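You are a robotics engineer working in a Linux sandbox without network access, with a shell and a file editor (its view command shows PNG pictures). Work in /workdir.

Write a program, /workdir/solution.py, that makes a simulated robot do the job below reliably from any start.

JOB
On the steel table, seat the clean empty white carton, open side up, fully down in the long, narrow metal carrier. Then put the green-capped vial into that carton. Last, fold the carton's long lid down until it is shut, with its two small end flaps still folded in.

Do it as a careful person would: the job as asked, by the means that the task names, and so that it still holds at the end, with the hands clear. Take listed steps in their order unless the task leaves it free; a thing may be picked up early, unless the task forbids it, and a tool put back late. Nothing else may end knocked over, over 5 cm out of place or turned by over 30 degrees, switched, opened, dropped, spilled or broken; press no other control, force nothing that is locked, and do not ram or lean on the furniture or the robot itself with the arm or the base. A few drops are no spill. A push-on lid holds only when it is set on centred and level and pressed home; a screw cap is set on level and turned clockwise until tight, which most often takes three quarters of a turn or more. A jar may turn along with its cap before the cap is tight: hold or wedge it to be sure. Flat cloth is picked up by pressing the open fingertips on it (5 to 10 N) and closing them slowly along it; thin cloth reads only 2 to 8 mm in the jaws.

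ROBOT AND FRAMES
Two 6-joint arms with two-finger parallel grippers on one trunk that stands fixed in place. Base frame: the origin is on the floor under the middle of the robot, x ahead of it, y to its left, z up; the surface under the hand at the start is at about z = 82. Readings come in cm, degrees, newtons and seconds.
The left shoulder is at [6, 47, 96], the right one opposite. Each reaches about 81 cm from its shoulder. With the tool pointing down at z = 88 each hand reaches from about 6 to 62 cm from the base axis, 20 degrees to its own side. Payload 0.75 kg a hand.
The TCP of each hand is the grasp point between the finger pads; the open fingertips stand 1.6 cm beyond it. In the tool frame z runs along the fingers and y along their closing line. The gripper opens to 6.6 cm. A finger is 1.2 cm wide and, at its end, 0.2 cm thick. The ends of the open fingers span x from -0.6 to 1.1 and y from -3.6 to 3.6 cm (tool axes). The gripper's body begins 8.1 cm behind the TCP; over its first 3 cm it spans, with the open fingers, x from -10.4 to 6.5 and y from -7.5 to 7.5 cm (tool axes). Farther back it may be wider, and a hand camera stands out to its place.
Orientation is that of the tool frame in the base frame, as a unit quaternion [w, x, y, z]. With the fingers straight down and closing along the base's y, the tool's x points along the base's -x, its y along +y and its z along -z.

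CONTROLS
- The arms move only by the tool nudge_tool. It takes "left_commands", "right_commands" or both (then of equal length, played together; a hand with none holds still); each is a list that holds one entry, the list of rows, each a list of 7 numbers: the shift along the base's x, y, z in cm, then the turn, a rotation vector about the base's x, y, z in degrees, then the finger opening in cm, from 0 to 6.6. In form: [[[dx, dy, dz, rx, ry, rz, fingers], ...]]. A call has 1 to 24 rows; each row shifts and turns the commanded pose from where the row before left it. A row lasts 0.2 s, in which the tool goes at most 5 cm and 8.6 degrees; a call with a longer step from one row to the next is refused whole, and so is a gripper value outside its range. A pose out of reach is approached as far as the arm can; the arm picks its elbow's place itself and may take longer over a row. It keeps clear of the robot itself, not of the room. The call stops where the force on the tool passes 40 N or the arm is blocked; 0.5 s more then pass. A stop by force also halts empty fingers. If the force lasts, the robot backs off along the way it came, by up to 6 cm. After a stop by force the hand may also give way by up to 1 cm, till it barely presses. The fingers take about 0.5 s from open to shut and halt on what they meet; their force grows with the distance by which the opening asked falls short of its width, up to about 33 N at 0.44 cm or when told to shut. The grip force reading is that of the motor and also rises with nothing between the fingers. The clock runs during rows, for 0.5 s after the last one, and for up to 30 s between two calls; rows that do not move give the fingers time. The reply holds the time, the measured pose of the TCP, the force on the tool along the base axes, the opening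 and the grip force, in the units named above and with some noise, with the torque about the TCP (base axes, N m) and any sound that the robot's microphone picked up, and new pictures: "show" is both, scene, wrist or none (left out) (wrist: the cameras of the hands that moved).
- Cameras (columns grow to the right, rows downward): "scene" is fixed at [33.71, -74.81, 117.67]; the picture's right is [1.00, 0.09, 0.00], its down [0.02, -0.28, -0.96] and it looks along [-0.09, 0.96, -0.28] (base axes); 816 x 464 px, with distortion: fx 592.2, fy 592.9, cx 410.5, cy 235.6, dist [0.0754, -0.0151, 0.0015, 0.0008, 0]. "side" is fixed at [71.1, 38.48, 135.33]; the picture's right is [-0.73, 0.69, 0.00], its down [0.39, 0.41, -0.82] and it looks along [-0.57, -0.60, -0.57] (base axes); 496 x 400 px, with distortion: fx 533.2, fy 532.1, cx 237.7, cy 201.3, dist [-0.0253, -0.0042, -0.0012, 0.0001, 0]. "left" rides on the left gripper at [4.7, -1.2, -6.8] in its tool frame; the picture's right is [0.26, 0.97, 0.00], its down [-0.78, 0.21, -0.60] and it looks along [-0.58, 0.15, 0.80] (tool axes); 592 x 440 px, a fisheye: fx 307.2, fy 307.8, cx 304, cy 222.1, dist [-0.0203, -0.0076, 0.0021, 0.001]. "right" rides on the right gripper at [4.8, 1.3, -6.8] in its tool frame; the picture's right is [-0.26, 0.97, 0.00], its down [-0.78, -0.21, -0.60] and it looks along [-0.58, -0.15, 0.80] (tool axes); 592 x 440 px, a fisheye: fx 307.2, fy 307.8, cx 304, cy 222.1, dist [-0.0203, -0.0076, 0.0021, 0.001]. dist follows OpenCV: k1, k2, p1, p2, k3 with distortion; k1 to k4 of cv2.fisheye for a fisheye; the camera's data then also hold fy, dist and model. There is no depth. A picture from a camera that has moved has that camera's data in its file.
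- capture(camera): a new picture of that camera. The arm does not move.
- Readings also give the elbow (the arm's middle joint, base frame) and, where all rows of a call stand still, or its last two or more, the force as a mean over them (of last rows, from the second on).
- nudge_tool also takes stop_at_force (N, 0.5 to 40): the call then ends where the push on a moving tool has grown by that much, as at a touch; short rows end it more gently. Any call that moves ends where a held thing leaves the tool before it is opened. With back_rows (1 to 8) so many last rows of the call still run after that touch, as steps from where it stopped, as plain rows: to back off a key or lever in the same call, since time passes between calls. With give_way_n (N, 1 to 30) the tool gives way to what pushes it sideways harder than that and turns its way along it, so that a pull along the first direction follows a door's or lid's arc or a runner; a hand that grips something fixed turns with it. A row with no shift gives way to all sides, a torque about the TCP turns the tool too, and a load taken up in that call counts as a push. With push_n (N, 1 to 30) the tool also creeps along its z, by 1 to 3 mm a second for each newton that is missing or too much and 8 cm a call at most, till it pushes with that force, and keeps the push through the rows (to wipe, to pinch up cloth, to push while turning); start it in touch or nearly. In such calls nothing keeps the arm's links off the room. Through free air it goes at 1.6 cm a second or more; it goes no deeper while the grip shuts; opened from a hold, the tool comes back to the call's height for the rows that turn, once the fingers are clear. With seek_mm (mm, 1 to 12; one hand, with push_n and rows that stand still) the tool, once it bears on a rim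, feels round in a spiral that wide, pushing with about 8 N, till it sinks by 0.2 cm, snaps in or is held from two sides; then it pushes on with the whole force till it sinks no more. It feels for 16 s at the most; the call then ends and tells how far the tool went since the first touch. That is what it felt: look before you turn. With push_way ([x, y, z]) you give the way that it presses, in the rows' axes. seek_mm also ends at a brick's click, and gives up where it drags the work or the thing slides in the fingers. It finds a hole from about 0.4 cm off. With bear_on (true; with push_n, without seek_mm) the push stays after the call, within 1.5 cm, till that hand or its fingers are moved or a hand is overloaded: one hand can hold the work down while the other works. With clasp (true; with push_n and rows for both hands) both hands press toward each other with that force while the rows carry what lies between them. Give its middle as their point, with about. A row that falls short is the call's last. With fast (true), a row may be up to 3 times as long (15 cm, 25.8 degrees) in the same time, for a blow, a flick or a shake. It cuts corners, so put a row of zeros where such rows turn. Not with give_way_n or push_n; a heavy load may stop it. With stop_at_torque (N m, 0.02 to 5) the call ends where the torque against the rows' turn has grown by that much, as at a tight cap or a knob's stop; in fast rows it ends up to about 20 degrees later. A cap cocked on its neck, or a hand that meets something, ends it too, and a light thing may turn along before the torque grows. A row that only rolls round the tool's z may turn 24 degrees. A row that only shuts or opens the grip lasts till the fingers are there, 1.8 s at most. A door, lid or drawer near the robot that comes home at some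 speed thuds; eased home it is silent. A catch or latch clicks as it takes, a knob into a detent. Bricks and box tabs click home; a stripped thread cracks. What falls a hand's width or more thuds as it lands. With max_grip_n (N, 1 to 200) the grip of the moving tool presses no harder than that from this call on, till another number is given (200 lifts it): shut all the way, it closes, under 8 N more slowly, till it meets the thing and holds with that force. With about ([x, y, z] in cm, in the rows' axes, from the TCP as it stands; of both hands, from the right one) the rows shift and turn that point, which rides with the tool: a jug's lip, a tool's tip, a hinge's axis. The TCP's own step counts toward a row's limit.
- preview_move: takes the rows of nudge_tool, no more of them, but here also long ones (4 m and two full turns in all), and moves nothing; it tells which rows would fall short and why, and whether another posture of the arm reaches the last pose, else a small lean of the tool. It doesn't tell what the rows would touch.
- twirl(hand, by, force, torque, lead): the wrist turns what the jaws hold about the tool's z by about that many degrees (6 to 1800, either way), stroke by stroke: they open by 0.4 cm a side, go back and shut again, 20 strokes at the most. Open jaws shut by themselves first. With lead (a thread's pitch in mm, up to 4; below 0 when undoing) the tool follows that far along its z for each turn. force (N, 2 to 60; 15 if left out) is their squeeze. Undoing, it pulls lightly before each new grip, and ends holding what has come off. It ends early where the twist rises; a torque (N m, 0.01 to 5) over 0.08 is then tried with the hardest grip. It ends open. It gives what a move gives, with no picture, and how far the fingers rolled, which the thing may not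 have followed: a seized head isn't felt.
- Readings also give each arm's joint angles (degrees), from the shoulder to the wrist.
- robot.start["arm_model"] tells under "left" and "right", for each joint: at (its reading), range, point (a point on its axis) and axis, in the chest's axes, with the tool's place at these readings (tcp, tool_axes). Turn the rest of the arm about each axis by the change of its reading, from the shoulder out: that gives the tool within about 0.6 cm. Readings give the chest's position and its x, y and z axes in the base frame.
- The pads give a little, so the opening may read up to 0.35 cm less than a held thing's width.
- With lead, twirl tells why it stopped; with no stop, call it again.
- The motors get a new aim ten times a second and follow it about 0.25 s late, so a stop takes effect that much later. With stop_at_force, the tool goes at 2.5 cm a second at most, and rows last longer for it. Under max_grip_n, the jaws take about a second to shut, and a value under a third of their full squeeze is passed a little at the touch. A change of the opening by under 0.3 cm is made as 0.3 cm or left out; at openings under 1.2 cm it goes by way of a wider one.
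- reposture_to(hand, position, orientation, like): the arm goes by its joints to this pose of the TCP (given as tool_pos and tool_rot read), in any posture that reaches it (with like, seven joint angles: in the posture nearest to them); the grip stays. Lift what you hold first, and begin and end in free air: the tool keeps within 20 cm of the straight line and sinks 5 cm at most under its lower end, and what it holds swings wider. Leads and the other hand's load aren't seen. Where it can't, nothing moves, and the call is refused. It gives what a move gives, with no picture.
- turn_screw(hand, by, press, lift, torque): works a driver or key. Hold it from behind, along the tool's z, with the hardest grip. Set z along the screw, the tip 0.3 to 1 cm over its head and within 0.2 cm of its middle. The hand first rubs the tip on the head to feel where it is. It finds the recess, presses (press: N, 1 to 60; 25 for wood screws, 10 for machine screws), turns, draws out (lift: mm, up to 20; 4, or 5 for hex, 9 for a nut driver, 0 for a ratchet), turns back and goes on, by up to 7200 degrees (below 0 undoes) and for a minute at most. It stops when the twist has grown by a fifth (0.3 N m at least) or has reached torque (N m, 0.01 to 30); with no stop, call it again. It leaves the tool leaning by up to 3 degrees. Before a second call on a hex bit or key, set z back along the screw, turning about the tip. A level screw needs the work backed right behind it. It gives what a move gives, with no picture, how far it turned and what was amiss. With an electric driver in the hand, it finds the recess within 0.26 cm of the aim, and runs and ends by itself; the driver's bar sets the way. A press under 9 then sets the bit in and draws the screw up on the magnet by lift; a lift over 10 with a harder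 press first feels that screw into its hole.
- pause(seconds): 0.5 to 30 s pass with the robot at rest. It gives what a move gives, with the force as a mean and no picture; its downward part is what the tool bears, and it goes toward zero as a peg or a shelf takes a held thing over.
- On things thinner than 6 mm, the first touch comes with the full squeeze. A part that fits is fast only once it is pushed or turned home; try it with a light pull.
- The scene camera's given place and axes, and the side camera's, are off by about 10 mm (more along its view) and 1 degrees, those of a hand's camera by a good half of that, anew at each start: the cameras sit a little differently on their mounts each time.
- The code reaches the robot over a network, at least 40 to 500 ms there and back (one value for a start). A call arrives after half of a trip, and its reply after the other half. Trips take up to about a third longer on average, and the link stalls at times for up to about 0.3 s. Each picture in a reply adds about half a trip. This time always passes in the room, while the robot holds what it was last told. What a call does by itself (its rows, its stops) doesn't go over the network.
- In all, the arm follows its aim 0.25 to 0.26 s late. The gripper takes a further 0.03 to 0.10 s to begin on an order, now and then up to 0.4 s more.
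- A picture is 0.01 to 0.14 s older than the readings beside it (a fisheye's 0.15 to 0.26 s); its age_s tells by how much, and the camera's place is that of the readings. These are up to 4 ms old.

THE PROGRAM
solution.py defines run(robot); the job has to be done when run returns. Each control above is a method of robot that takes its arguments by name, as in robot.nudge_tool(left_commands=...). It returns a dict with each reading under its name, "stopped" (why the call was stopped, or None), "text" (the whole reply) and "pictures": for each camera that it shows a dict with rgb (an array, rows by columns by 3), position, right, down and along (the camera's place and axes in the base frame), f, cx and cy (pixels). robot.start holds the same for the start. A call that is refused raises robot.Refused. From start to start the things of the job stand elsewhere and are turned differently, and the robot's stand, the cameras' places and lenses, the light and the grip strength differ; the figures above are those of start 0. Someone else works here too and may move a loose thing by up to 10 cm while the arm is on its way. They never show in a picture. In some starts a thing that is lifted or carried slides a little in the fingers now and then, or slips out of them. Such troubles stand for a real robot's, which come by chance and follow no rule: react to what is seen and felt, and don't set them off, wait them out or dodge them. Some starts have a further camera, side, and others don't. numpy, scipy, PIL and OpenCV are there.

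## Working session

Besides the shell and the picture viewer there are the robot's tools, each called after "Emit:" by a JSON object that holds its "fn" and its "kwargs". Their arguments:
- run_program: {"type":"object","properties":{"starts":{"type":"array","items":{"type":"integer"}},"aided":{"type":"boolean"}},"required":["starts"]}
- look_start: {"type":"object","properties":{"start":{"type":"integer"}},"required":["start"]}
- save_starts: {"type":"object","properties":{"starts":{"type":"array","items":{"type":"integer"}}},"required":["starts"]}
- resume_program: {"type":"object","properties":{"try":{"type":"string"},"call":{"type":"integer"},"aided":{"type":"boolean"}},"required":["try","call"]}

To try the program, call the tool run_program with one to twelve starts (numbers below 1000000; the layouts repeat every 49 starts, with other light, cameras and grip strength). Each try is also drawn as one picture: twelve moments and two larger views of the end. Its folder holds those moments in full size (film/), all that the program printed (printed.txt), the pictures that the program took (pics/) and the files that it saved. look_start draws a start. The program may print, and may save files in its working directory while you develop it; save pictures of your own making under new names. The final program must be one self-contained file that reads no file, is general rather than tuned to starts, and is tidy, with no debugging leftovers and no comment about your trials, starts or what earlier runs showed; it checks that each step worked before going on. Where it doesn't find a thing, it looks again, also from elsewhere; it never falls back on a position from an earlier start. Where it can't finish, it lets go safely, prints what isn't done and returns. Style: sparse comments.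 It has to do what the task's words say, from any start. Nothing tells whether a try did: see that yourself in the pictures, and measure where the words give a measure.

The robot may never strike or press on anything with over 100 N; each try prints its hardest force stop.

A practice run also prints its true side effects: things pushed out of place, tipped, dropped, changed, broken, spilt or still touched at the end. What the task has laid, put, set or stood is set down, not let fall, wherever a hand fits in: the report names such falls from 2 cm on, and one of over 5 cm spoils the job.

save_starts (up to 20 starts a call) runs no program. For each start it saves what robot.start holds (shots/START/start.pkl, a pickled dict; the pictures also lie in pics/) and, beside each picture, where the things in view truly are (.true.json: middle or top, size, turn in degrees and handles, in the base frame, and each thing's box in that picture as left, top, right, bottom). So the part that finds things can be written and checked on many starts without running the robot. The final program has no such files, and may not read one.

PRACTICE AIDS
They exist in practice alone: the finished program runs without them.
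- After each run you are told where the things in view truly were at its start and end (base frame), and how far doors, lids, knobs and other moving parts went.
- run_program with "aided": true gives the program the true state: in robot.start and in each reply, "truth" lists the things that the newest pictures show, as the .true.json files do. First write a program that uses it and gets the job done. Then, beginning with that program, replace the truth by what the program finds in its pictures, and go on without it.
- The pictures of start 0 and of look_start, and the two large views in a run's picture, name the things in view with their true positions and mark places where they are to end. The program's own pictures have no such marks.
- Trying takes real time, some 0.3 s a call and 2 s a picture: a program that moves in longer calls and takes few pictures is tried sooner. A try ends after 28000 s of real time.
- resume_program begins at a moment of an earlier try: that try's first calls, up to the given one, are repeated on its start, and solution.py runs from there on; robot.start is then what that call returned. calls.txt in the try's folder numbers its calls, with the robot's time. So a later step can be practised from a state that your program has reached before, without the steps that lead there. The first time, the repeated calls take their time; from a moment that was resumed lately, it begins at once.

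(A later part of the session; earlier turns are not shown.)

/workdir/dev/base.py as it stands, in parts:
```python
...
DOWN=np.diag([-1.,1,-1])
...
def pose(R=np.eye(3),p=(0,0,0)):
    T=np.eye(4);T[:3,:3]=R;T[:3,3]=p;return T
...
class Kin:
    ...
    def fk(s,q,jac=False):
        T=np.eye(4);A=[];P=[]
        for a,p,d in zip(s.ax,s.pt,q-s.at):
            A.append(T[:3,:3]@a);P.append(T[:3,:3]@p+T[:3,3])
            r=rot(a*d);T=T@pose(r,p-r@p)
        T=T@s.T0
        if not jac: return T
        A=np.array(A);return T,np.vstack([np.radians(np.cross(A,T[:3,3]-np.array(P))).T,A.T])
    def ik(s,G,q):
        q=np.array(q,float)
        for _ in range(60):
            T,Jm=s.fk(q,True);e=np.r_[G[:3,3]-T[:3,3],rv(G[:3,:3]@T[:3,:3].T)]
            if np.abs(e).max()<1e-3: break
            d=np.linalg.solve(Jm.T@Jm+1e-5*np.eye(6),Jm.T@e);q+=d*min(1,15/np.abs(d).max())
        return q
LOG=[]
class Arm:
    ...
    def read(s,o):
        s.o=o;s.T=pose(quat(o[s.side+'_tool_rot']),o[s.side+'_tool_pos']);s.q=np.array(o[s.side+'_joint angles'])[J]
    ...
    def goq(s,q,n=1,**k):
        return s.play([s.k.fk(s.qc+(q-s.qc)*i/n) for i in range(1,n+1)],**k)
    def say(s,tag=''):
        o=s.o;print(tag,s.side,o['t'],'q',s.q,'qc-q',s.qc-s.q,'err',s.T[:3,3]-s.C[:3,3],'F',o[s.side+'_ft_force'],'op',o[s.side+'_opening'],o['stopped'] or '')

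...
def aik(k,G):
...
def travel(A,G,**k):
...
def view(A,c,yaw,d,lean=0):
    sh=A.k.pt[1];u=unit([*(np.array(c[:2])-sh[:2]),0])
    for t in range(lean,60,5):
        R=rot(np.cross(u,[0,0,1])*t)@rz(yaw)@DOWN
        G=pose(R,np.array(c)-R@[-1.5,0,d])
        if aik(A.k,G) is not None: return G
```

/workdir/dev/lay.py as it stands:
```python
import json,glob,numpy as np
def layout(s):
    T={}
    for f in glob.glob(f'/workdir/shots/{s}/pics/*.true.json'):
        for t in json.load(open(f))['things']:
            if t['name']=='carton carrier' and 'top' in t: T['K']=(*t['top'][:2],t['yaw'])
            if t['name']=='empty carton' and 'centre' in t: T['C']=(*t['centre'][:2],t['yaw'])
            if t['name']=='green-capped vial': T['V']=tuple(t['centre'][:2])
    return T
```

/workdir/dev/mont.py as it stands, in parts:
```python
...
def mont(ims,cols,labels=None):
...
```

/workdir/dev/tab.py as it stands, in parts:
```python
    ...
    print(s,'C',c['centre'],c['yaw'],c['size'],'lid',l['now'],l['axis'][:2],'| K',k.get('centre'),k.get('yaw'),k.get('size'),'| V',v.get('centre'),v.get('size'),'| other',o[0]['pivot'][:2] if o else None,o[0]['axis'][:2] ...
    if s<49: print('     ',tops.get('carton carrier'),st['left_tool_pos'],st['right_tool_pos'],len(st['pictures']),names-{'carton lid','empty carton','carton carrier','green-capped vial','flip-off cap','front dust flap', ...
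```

View /workdir/start0/pics/000_scene.png

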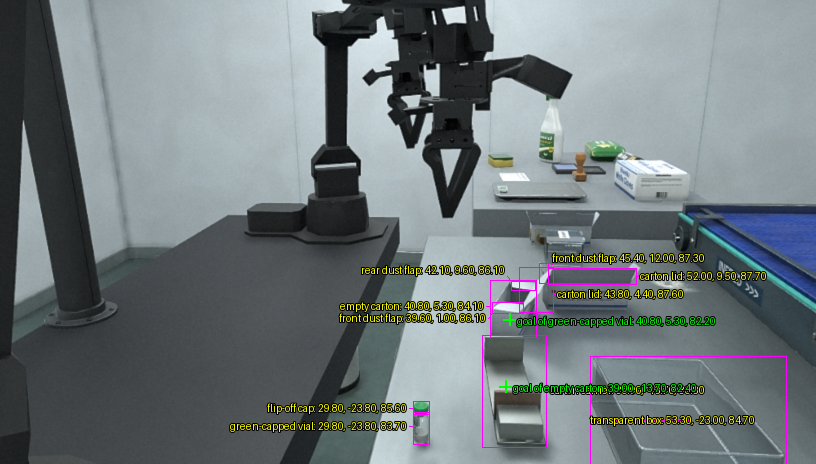

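View /workdir/start0/pics/000_side.png

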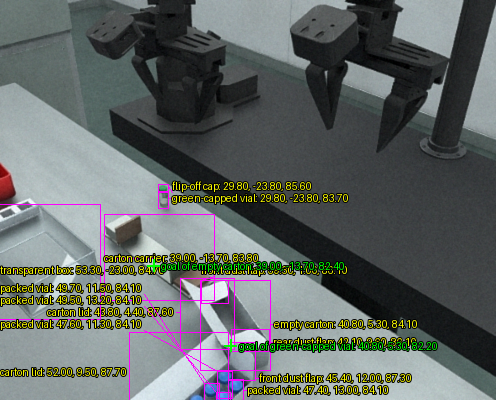

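```bash
cd /workdir; cat dev/fing2.py dev/data.py dev/t2.py dev/mont.py; cat shots/0/pics/*scene*.true.json | head -c 3000; ls runs/007_start1 runs/007_start1/pics | head -50
```

```text
import sys,glob; sys.path.insert(0,'dev')
from base import *
from scipy.ndimage import map_coordinates
from scipy.optimize import least_squares
from scipy.sparse import lil_matrix
exec(open('dev/fing.py').read().split('D=[]')[0].split('map_coordinates\n',1)[1].replace('st[i,2]<220','st[i,2]<300'))
D=[]
for f in sorted(glob.glob('runs/007_*/log.pkl')):
    st,L=pickle.load(open(f,'rb'))
    for side in('left','right'):
        E=[]
        for o in L:
            if o['side']==side and o.get('tag')=='fing':
                cam=Cam(o['pictures'][side]);e=extract(cam)
                if e: E.append((o[side+'_opening'],e))
                M=inv(pose(quat(o[side+'_tool_rot']),o[side+'_tool_pos']))@cam.T
        if E: D.append((f,side,M,E))
print([len(d[3]) for d in D])
g0,X0,D0=pickle.load(open('dev/fing.pkl','rb'))
D+=[(d[0],d[1],d[2],[(d[3],d[4])]) for d,x in zip(D0,X0) if np.abs(x).max()<3.3 and d[0] not in(1,2,13,16,24,42)]
def lines(g,sg,op):
    y=op/2
    P=lambda x,d,z:np.array([x,sg*(y+d),z])
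    return {'A':(P(g[0],g[1],1.6),P(g[2],g[3],-0.4)),'B':(P(.6,g[4],1.6),P(-.6,g[5],g[10])),'C':(P(g[6],g[7],1.6),P(g[8],g[9],-1.4))}
def res1(g,x,d):
    T=d[2]@pose(rot(x[:3]),x[3:]);Ti=inv(T);r=[]
    for op,e in d[3]:
      for (sg,nm),R in e.items():
        a,b=tf(Ti,np.array(lines(g,sg,op)[nm]));n=np.cross(a,b);n/=np.linalg.norm(n);r.append(R@n*307/np.sqrt(max(len(R),1)/3)/0.3)
    return np.r_[np.concatenate(r),x[:3]/0.5,x[3:]/[.4,.4,.8]]
g=np.array([.7,.2,1.3,.6,0,0,-.2,0,-.8,0,1.6]);X=np.zeros((len(D),6));G=len(g)
for it in range(4):
    for i,d in enumerate(D): X[i]=least_squares(lambda x:res1(g,x,d),X[i],loss='soft_l1').x
    n=[len(res1(g,X[i],d)) for i,d in enumerate(D)];S=lil_matrix((sum(n),G+6*len(D)));S[:,:G]=1;k=0
    for i,m in enumerate(n): S[k:k+m,G+6*i:G+6+6*i]=1;k+=m
    f=lambda v:np.concatenate([res1(v[:G],v[G+6*i:G+6+6*i],d) for i,d in enumerate(D)])
    from scipy.optimize._numdiff import approx_derivative
    v=np.r_[g,X.ravel()]
    for _ in range(4):
        r=f(v);Jm=approx_derivative(f,v,sparsity=S,method='2-point').toarray();w=1/(1+r*r);w[np.concatenate([np.arange(-6,0)+c for c in np.cumsum(n)])]=1
        H=Jm.T@(Jm*w[:,None]);v-=np.linalg.solve(H+1e-3*np.eye(len(v)),Jm.T@(w*r))
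    g=v[:G];X=v[G:].reshape(-1,6)
print(g,np.sqrt(np.diag(inv(H)))[:G],X.mean(0),X.std(0))
e=np.array([np.sqrt(np.mean(res1(g,X[i],d)[:-6]**2)) for i,d in enumerate(D)]);print(np.sort(e)[::8],e[:12])
for sd in('left','right'): print(sd,X[[d[1]==sd for d in D]].mean(0),np.abs(X[[d[1]==sd for d in D]]).max(0))
print(X[:12])
pickle.dump((g,X,D),open('dev/fing2.pkl','wb'))
import sys,glob; sys.path.insert(0,'/workdir/dev')
from vis import *
from mont import mont
from lay import layout
g,X,D=pickle.load(open('/workdir/dev/fing2.pkl','rb'))
MOUNT={(d[0],d[1]):d[2]@pose(rot(x[:3]),x[3:]) for d,x in zip(D,X)}
def views():
    for f in sorted(glob.glob('runs/007_*/log.pkl')):
        st,L=pickle.load(open(f,'rb'));s=int(f.split('start')[1].split('/')[0]);lay=layout(s)
        for o in L:
            if 'tag' in o:
                sd=o['side'];v=View(o['pictures'][sd],pose(quat(o[sd+'_tool_rot']),o[sd+'_tool_pos']),MOUNT[f,sd],o[sd+'_opening'])
                v.s=s;v.side=sd;v.tag=o['tag'];v.q=np.array(o[sd+'_joint angles'])[J];v.kin=Kin(st,sd);v.qc=o['qc']
                v.true={k:pose(rz(lay[k][2]),[*lay[k][:2],82]) for k in 'CK'};v.vial=lay['V']
                yield v
from data import *
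import time
V=[v for v in views()]
Ms={'C':carton(),'K':carrier()};Mc={k:Model(m.edges,m.faces,.7) for k,m in Ms.items()}
out=[];t0=time.time()
for v in V:
    v.fit={}
    for k in 'CK':
        o='K' if k=='C' else 'C';T=v.true[k];oth=[(Ms[o],v.true[o])]
        P,uv,n,ln=project(v,Ms[k],T)
        if ((v.at(v.room,uv)>3).mean()<.75) or np.linalg.norm(P.mean(0))>30: continue
        c=search(v,Mc[k],T,2.5,range(-6,7,3),oth,2)
        r=[fit(v,Ms[k],U,(U,info(U,[3,3,5],[1,1,1])),(6,4,3,2),oth) for _,U in c]
        if not r: continue
        U,sc,H=max(r,key=lambda a:a[1]);v.fit[k]=(U,sc);out.append((v,k,U,sc,c[0][0]))
    v.__dict__.pop('maps',0)
print(time.time()-t0,len(out))
for k in 'CK': print(k,np.sort([o[3] for o in out if o[1]==k])[::5],np.sort([o[4] for o in out if o[1]==k])[::5])
pickle.dump([v.fit for v in V],open('dev/fits.pkl','wb'))
for k in 'CK':
    S=sorted([o for o in out if o[1]==k],key=lambda o:np.linalg.norm(o[2][:3,3]-o[0].T[:3,3]))[:30:5]
    cv2.imwrite(f'view/{k}.png',mont([draw(o[0],[(Ms[k],o[2])],2.5,(640,640)) for o in S],3,[(o[0].s,o[0].side,round(o[3],2)) for o in S]))
import cv2,numpy as np,sys
def mont(ims,cols,labels=None):
    h=max(i.shape[0] for i in ims);w=max(i.shape[1] for i in ims)
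    rows=(len(ims)+cols-1)//cols
    M=np.zeros((rows*h,cols*w,3),np.uint8)
    for k,i in enumerate(ims):
        i=i.copy()
        if labels: cv2.putText(i,str(labels[k]),(5,20),0,0.6,(0,255,255),2)
        M[k//cols*h:k//cols*h+i.shape[0],k%cols*w:k%cols*w+i.shape[1]]=i
    return M
if __name__=='__main__':
    for c,cols,ss in [('scene',3,range(1,13)),('side',4,range(1,17)),('left',3,range(1,13)),('right',3,range(1,13))]:
        ims=[cv2.imread(f'shots/{s}/pics/000_{c}.png') for s in ss]
        if c=='scene': ims=[i[100:,200:] for i in ims]
        cv2.imwrite(f'view/m_{c}.png',mont(ims,cols,list(ss)))
{"time_s": 0.0, "things": [{"name": "empty carton", "centre": [40.8, 5.3, 84.1], "size": [3.8, 11.8, 4.1], "yaw": -16.0, "tilt": 0, "foot_top_z": [82.0, 86.1], "box": [490, 280, 536, 337]}, {"name": "carton carrier", "top": [39.0, -13.7, 82.4], "size": [4.6, 12.2], "yaw": 3.0}, {"name": "green-capped vial", "centre": [29.8, -23.8, 83.7], "size": [1.6, 1.6, 3.4], "yaw": -90.0, "tilt": 0, "foot_top_z": [82.0, 85.4], "box": [413, 412, 429, 444]}, {"name": "empty carton", "top": [40.8, 5.3, 82.2], "size": [3.5, 11.5], "yaw": -16.0}, {"name": "carton lid", "centre": [43.8, 4.4, 87.6], "handles": [[44.7, 4.2, 88.8]], "moves": "turns", "axis": [0.28, 0.96, 0.0], "pivot": [42.6, 4.8, 86.2], "now": 130.2, "shut_open": [0.0, 165.0], "box": [519, 267, 553, 312]}, {"name": "flip-off cap", "centre": [29.8, -23.8, 85.6], "size": [1.5, 1.5, 0.4], "yaw": -90.0, "tilt": 0, "foot_top_z": [85.4, 85.8], "box": [413, 401, 429, 414]}, {"name": "carton carrier", "centre": [39.0, -13.7, 83.8], "size": [4.7, 20.4, 3.6], "yaw": 3.0, "tilt": 0, "foot_top_z": [82.0, 85.6], "box": [482, 335, 546, 447]}, {"name": "front dust flap", "centre": [39.6, 1.0, 86.1], "handles": [[39.9, 2.0, 86.1]], "moves":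 "turns", "axis": [0.96, -0.28, 0.0], "pivot": [39.2, -0.4, 86.1], "now": -0.0, "shut_open": [0.0, 150.0], "box": [492, 302, 523, 313]}, {"name": "rear dust flap", "centre": [42.1, 9.6, 86.1], "handles": [[41.7, 8.6, 86.1]], "moves": "turns", "axis": [-0.96, 0.28, 0.0], "pivot": [42.4, 11.0, 86.1], "now": -0.0, "shut_open": [0.0, 150.0], "box": [511, 281, 535, 290]}, {"name": "front dust flap", "centre": [45.4, 12.0, 87.3], "handles": [[44.9, 12.0, 88.3]], "moves": "turns", "axis": [0.07, -1.0, 0.0], "pivot": [45.9, 12.1, 86.0], "now": 112.0, "shut_open": [0.0, 150.0], "box": [539, 263, 548, 283]}, {"name": "transparent box", "centre": [53.3, -23.0, 84.7], "size": [16.0, 11.0, 5.5], "yaw": -88.0, "tilt": 0, "foot_top_z": [82.0, 87.5], "box": [590, 356, 786, 480]}, {"name": "packed vial", "centre": [47.6, 11.3, 84.1], "size": [1.6, 1.6, 3.8], "yaw": -75.0, "tilt": 0, "foot_top_z": [82.2, 86.0]}, {"name": "packed vial", "centre": [47.4, 13.0, 84.1], "size": [1.6, 1.6, 3.8], "yaw": 153.0, "tilt": 0, "foot_top_z": [82.2, 86.0]}, {"name": "carton lid", "centre": [52.0, 9.5, 87.7], "handles": [[52.1, 8.6, 89.0]], "moves": "turns", "axis": [1.0, 0.07, 0.0], "pivot": [51.9, 10.6, 86.2], "now": 125.0, "shut_open": [0.0, 165.0], "box": [548, 268, 636, 284]}, {"name": "packed vial", "centre": [49.5, 13.2, 84.1], "size": [1.6, 1.6, 3.8], "yaw": 81.0, "tilt": 0, "foot_top_z": [82.2, 86.0]}, {"name": "packed vial", "centre": [49.7, 11.5, 84.1], "size": [1.6, 1.6, 3.8], "yaw": -37.0, "tilt": 0, "foot_top_z": [82.2, 86.0]}]}runs/007_start1:
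calls.txt
film
film.png
log.pkl
pics
printed.txt
solution.py

runs/007_start1/pics:
000_left.json
000_left.png
000_right.json
000_right.png
000_scene.json
000_scene.png
000_side.json
000_side.png
004_left.json
004_left.png
006_left.json
006_left.png
008_left.json
008_left.png
011_left.json
011_left.png
013_left.json
013_left.png
017_left.json
017_left.png
020_left.json
020_left.png
022_left.json
022_left.png
025_left.json
025_left.png
027_left.json
027_left.png
031_left.json
031_left.png
035_left.json
035_left.png
075_right.json
075_right.png
078_right.json
078_right.png
080_right.json
080_right.png
082_right.json
082_right.png
```

```bash
cd /workdir; cat dev/fing.py; cat dev/t4.py; cat runs/007_start1/calls.txt | head -12
```

```text
import sys; sys.path.insert(0,'dev')
from base import *
from scipy.ndimage import map_coordinates
def extract(cam):
    g=cv2.cvtColor(cam.rgb,cv2.COLOR_RGB2GRAY).astype(np.float32);gb=cv2.GaussianBlur(g,(0,0),1)
    out={}
    m=(gb<75).astype(np.uint8);m=cv2.morphologyEx(m,cv2.MORPH_OPEN,np.ones((3,3)))
    m[:90]=0;m[300:]=0;m[:,:90]=0;m[:,500:]=0
    n,lab,st,_=cv2.connectedComponentsWithStats(m)
    for sg in(-1,1):
        c=[i for i in range(1,n) if st[i,4]>3000 and (st[i,0]<=90 if sg<0 else st[i,0]+st[i,2]>=500) and st[i,2]<220]
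        if len(c)!=1: return None
        ys,xs=np.nonzero(lab==c[0]);k=np.argmin(ys+0.45*sg*xs);p1=np.array([xs[k],ys[k]],float)
        C=max(cv2.findContours((lab==c[0]).astype(np.uint8),0,1)[0],key=len)[:,0].astype(float)
        k=np.argmin(np.linalg.norm(C-p1,axis=1));C=np.roll(C,-k,0)
        if sg<0: C=np.roll(C[::-1],1,0)
        # C now runs tip edge then inner edge; backwards is the outer edge
        seg=C[:90];d=seg[-1]-seg[0];k2=np.argmax(np.abs((seg-seg[0])@[d[1],-d[0]]))
        if not 12<k2<50: return None
        for name,pts in(('A',C[-70:-6]),('B',C[5:k2-4]),('C',C[k2+5:k2+80])):
            t=pts[-1]-pts[0];t/=np.linalg.norm(t);nn=np.array([t[1],-t[0]]);o=np.arange(-5,5.01,.25)
            P=pts[:,None]+o[:,None]*nn;pr=map_coordinates(gb,[P[...,1],P[...,0]],order=3);gr=np.abs(np.gradient(pr,axis=1))
            w=np.maximum(gr-0.5*gr.max(1,keepdims=True),0);e=pts+((w*o).sum(1)/w.sum(1))[:,None]*nn
            out[sg,name]=cam.ray(e[gr.max(1)>3][::2])
    return out
D=[]
for s in range(49):
    st=pickle.load(open(f'shots/{s}/start.pkl','rb'))
    for side in('left','right'):
        cam=Cam(st['pictures'][side]);e=extract(cam)
        if e: D.append((s,side,inv(pose(quat(st[side+'_tool_rot']),st[side+'_tool_pos']))@cam.T,st[side+'_opening'],e))
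print(len(D))
from scipy.optimize import least_squares
def lines(g,sg,op):
    y=op/2
    P1=np.array([g[0],sg*(y+g[1]),1.6]);P1b=np.array([g[7],sg*y,1.6]);P2=np.array([g[2],sg*y,1.6])
    return {'A':(P1,np.array([g[3],sg*(y+g[4]),-1.4])),'B':(P1b,P2),'C':(np.array([g[6],sg*y,1.6]),np.array([g[5],sg*y,-2.4]))}
def res1(g,x,d):
    T=d[2]@pose(rot(x[:3]),x[3:]);Ti=inv(T);r=[]
    for (sg,nm),R in d[4].items():
        a,b=tf(Ti,np.array(lines(g,sg,d[3])[nm]));n=np.cross(a,b);n/=np.linalg.norm(n);r.append(R@n*307/np.sqrt(max(len(R),1)/3)/0.3)
    return np.r_[np.concatenate(r),x[:3]/0.6,x[3:]/[.5,.5,.9]]
g=np.array([.6,.2,-.6,1.2,1.2,-1.5,-.6,.6]);X=np.zeros((len(D),6))
for it in range(3):
    for i,d in enumerate(D): X[i]=least_squares(lambda x:res1(g,x,d),X[i],loss='soft_l1').x
    from scipy.sparse import lil_matrix
    n=[len(res1(g,X[i],d)) for i,d in enumerate(D)];S=lil_matrix((sum(n)+2,8+6*len(D)));S[:,:8]=1;k=0
    for i,m in enumerate(n): S[k:k+m,8+6*i:14+6*i]=1;k+=m
    r=least_squares(lambda v:np.r_[np.concatenate([res1(v[:8],v[8+6*i:14+6*i],d) for i,d in enumerate(D)]),(v[7]-.6)/.1,(v[1]-.2)/.05],np.r_[g,X.ravel()],jac_sparsity=S,loss='soft_l1',max_nfev=15)
    g=r.x[:8];X=r.x[8:].reshape(-1,6);print(g,r.cost,X.mean(0),X.std(0))
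e=np.array([np.sqrt(np.mean(res1(g,X[i],d)[:-6]**2)) for i,d in enumerate(D)]);print(np.sort(e)[::8])
for sd in('left','right'): print(sd,X[[d[1]==sd for d in D]].mean(0),np.abs(X[[d[1]==sd for d in D]]).max(0))
print([(d[0],d[1],X[i]) for i,d in enumerate(D[:4])])
pickle.dump((g,X,D),open('dev/fing.pkl','wb'))
from data import *
V=[v for v in views()];F=pickle.load(open('dev/fits2.pkl','rb'))
for v,f in zip(V,F):
    if v.s not in(2,16): continue
    for k,(T,sc) in f.items():
        if sc<.62 or (v.tag=='fing' and v.op<6): continue
        true=v.true[k]@inv(T)@v.tool
        print(v.s,v.side[0],k,round(sc,2),v.q.round().astype(int),'dp',true[:3,3]-v.tool[:3,3],'dR',rv(true[:3,:3]@v.tool[:3,:3].T).round(1),'tool',rv(v.tool[:3,:3].T@true[:3,:3]).round(1))
1 3.3 s nudge_tool
2 5.4 s nudge_tool
3 5.6 s capture
4 7.4 s nudge_tool
5 7.6 s capture
6 9.4 s nudge_tool
7 9.6 s capture
8 11.9 s nudge_tool
9 12.1 s capture
10 15.7 s nudge_tool
11 15.9 s capture
12 21.5 s nudge_tool
```

```bash
cd /workdir; python3 -c "
import sys;sys.path.insert(0,'dev')
from mont import *
ims=[cv2.imread(f'runs/007_start1/pics/{n}.png') for n in ['004_left','008_left','011_left','013_left','022_left','025_left']]
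cv2.imwrite('view/a.png',mont(ims,3))"
```

```text
(no output)
```

View /workdir/view/a.png

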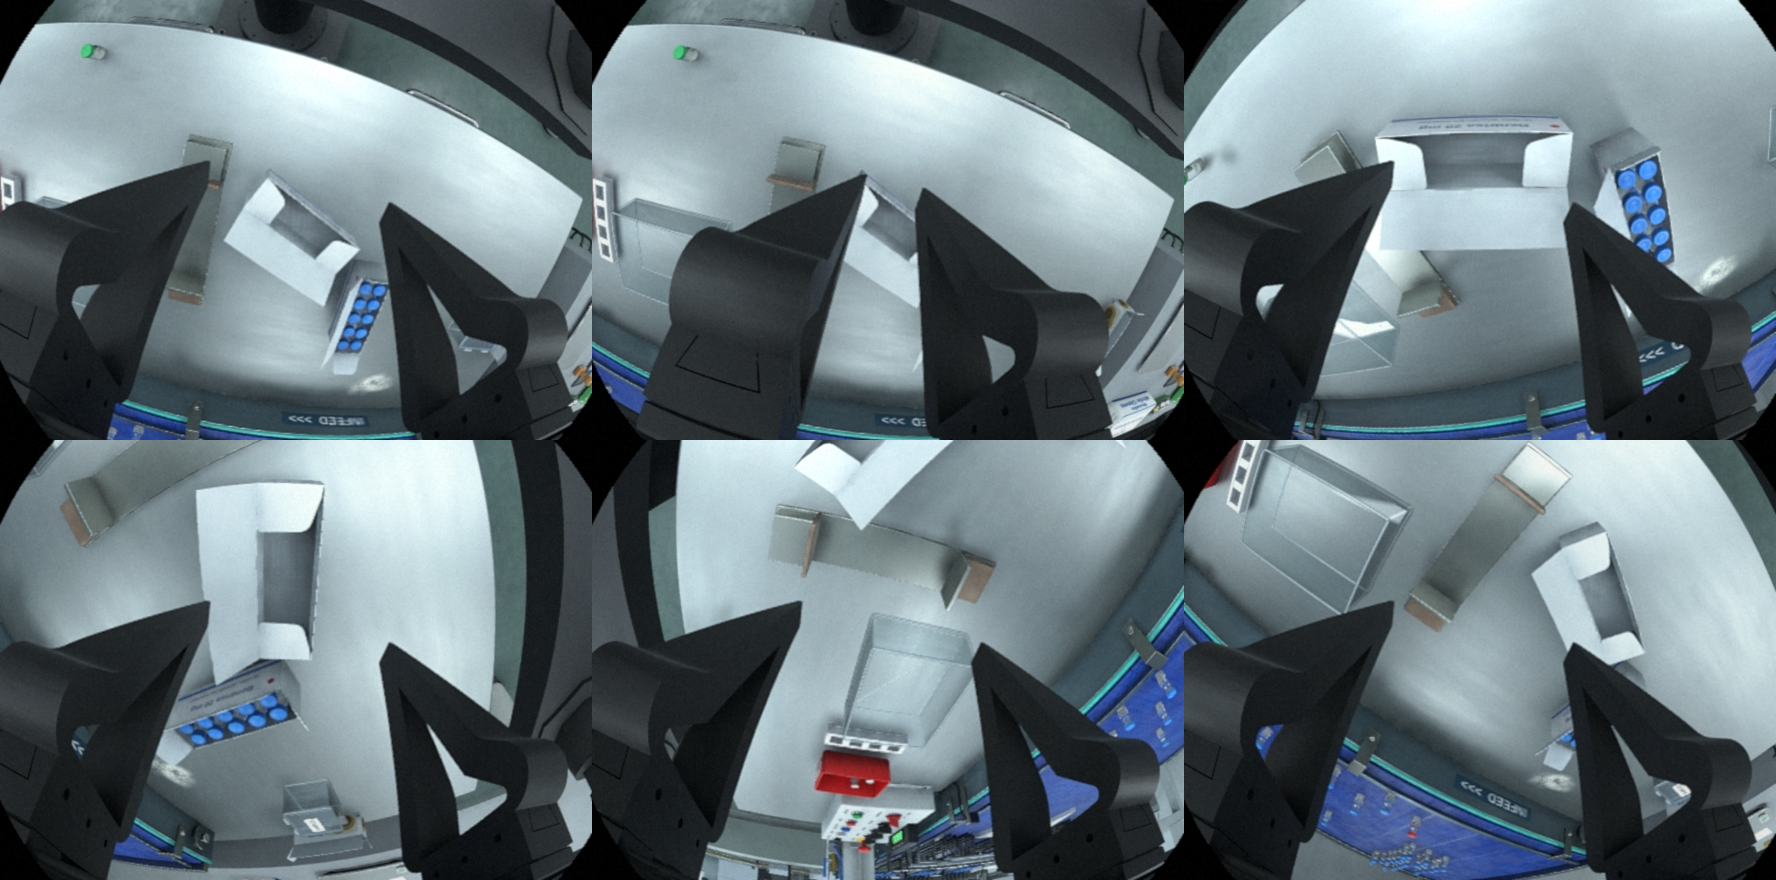

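```bash
cd /workdir; cat > dev/db.py <<'E'
import sys,glob; sys.path.insert(0,'/workdir/dev')
from base import *
out=[]
for f in sorted(glob.glob('runs/007_*/log.pkl')):
    st,L=pickle.load(open(f,'rb'))
    for sd in('left','right'):
        k=Kin(st,sd);S=[o for o in L if o['side']==sd]
        Q=np.array([np.array(o[sd+'_joint angles'])[J] for o in S]);C=np.array([o['qc'] for o in S])
        E=C-Q;dq=np.diff(Q,axis=0,prepend=Q[:1]);dc=np.diff(C,axis=0,prepend=C[:1])
        small=(np.abs(dc).max(1)<3.5)&(np.abs(dc).max(1)>1)
        res=[]
        for j in range(6):
            m=small&(np.abs(dq[:,j])>.15)
            X=[]
            for i in np.nonzero(m)[0]:
                T,Jm=k.fk(Q[i],True)
                X.append((np.sign(dq[i,j]),1,Jm[2,j]*57.3/40,E[i,j]))
            X=np.array(X)
            if len(X)<6: res.append('-');continue
            A=X[:,:3] if j in(1,2,3,4) else X[:,:2]
            b=np.linalg.lstsq(A,X[:,3],rcond=None)[0];r=X[:,3]-A@b
            res.append(f'{b} {r.std():.2f}')
        print(f[9:-8],sd[0],*res)
E
python3 dev/db.py
```

```text
start1 l [0.15 0.09] 0.23 [1.18 3.51 3.32] 0.18 [ 0.62 -1.98 -2.05] 0.35 [-0.07 -0.34 32.47] 0.63 [ 0.3  -0.01  3.28] 0.38 [0.27 0.11] 0.49
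start1 r [0.13 0.26] 0.39 [ 1.11 12.21 10.36] 0.90 [ 0.46 15.01 17.02] 2.72 [  0.79  -0.39 -70.87] 1.00 [  0.26  -2.72 -13.08] 1.93 [0.25 0.42] 0.80
start13 l [0.18 0.31] 0.48 [1.02 0.71 1.28] 0.48 [ 0.55 -0.92 -1.66] 0.85 [  0.72  -0.61 -61.06] 0.59 [ 0.27 -0.99  3.76] 1.01 [0.2  0.56] 1.00
start13 r [0.12 0.09] 0.45 [1.08 1.48 2.19] 0.61 [0.32 5.34 4.7 ] 1.29 [  0.94   0.61 -86.75] 0.82 [ 0.41 -2.71 -6.84] 1.14 [0.2  0.15] 0.76
start16 l [ 0.14 -0.03] 0.49 [1.03 3.82 3.9 ] 1.36 [ 0.35 11.07 11.78] 2.53 [  0.79   0.34 -73.85] 0.60 [  0.45  -2.78 -10.22] 2.03 [ 0.25 -0.44] 1.09
start16 r [ 0.14 -0.25] 0.48 [1.11 2.11 2.07] 0.34 [  0.64 -10.84 -12.91] 0.52 [  0.77  -0.36 -77.42] 0.76 [ 0.18  0.48 12.22] 0.78 [ 0.28 -0.15] 1.20
start2 l [0.14 0.13] 0.25 [1.17 1.25 1.4 ] 0.79 [ 0.45 10.48 12.26] 1.32 [  0.5   -0.02 -38.43] 0.64 [  0.42  -2.95 -14.94] 1.39 [0.24 0.26] 0.54
start2 r [0.17 0.03] 0.62 [1.16 0.9  1.29] 0.47 [ 0.56  9.   10.29] 0.49 [   1.25   -0.47 -130.38] 1.06 [ 0.43 -2.11 -7.21] 0.75 [0.14 0.18] 1.37
start24 l [0.2  0.42] 1.11 [ 0.86 -0.33  2.12] 1.63 [ 0.25 19.98 24.59] 3.56 [   1.27   -0.21 -134.55] 1.34 [  0.5   -2.16 -25.44] 3.74 [ 0.16 -1.04] 2.91
start24 r [0.21 0.21] 0.19 [1.17 4.42 3.97] 0.39 [0.63 6.98 8.27] 0.64 [  0.39  -0.6  -21.39] 0.37 [ 0.38 -2.56 -6.83] 0.71 [ 0.3  -4.78] 0.48
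start42 l [0.19 0.14] 0.22 [1.24 3.65 3.86] 0.89 [  0.5   -8.17 -10.29] 2.00 [  0.51   0.1  -34.87] 0.47 [ 0.32 -0.25  6.61] 1.76 [ 0.21 -0.31] 0.45
start42 r [0.2 0.3] 0.39 [1.2  3.62 3.79] 0.56 [0.51 1.27 0.23] 1.02 [  0.7   -0.56 -56.01] 0.59 [ 0.39 -1.72 -0.2 ] 1.29 [0.3  0.76] 0.76
```

```bash
cd /workdir; cat > solution.py <<'E'
import sys; sys.path.insert(0,'/workdir/dev')
from base import *
def sync(A,G):
    x,y,z,w=Rot.from_matrix(G[:3,:3]).as_quat()
    o=A.r.reposture_to(hand=A.side,position=[float(c) for c in G[:3,3]],orientation=[float(w),float(x),float(y),float(z)])
    A.read(o);A.C=G.copy();A.qc=A.k.ik(G,A.q);print(o['text'][:400]);A.say('sync')
def run(robot):
    rng=np.random.default_rng(int(robot.start['left_tool_pos'][0]*100))
    L=Arm(robot,'left');R=Arm(robot,'right')
    park={'left':[28,42,108],'right':[28,-42,108]}
    sync(R,pose(DOWN,park['right']))
    for A,B in((L,R),(R,L)):
        sg=1 if A is L else -1
        if A is L: sync(A,pose(DOWN,[30,20,108]))
        for i in range(8):
            G=view(A,[rng.uniform(26,52),sg*rng.uniform(-10,22),84],rng.uniform(-180,180),13,int(rng.uniform(0,25)))
            if G is None or G[2,3]<94 or aik(A.k,G)[2]<27: continue
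            travel(A,G,hold=1);A.say()
            q=A.qc.copy();s=rng.choice([-1,1],6)*[1.5,3,3,2.5,2.5,2];s[2]=-np.sign(s[1])*3
            for m in(1,0,1,0): A.goq(q+m*s,2)
        travel(A,pose(DOWN,park[A.side]));A.say('park')
    pickle.dump((robot.start,LOG),open('log.pkl','wb'))
E
```

```text
(no output)
```

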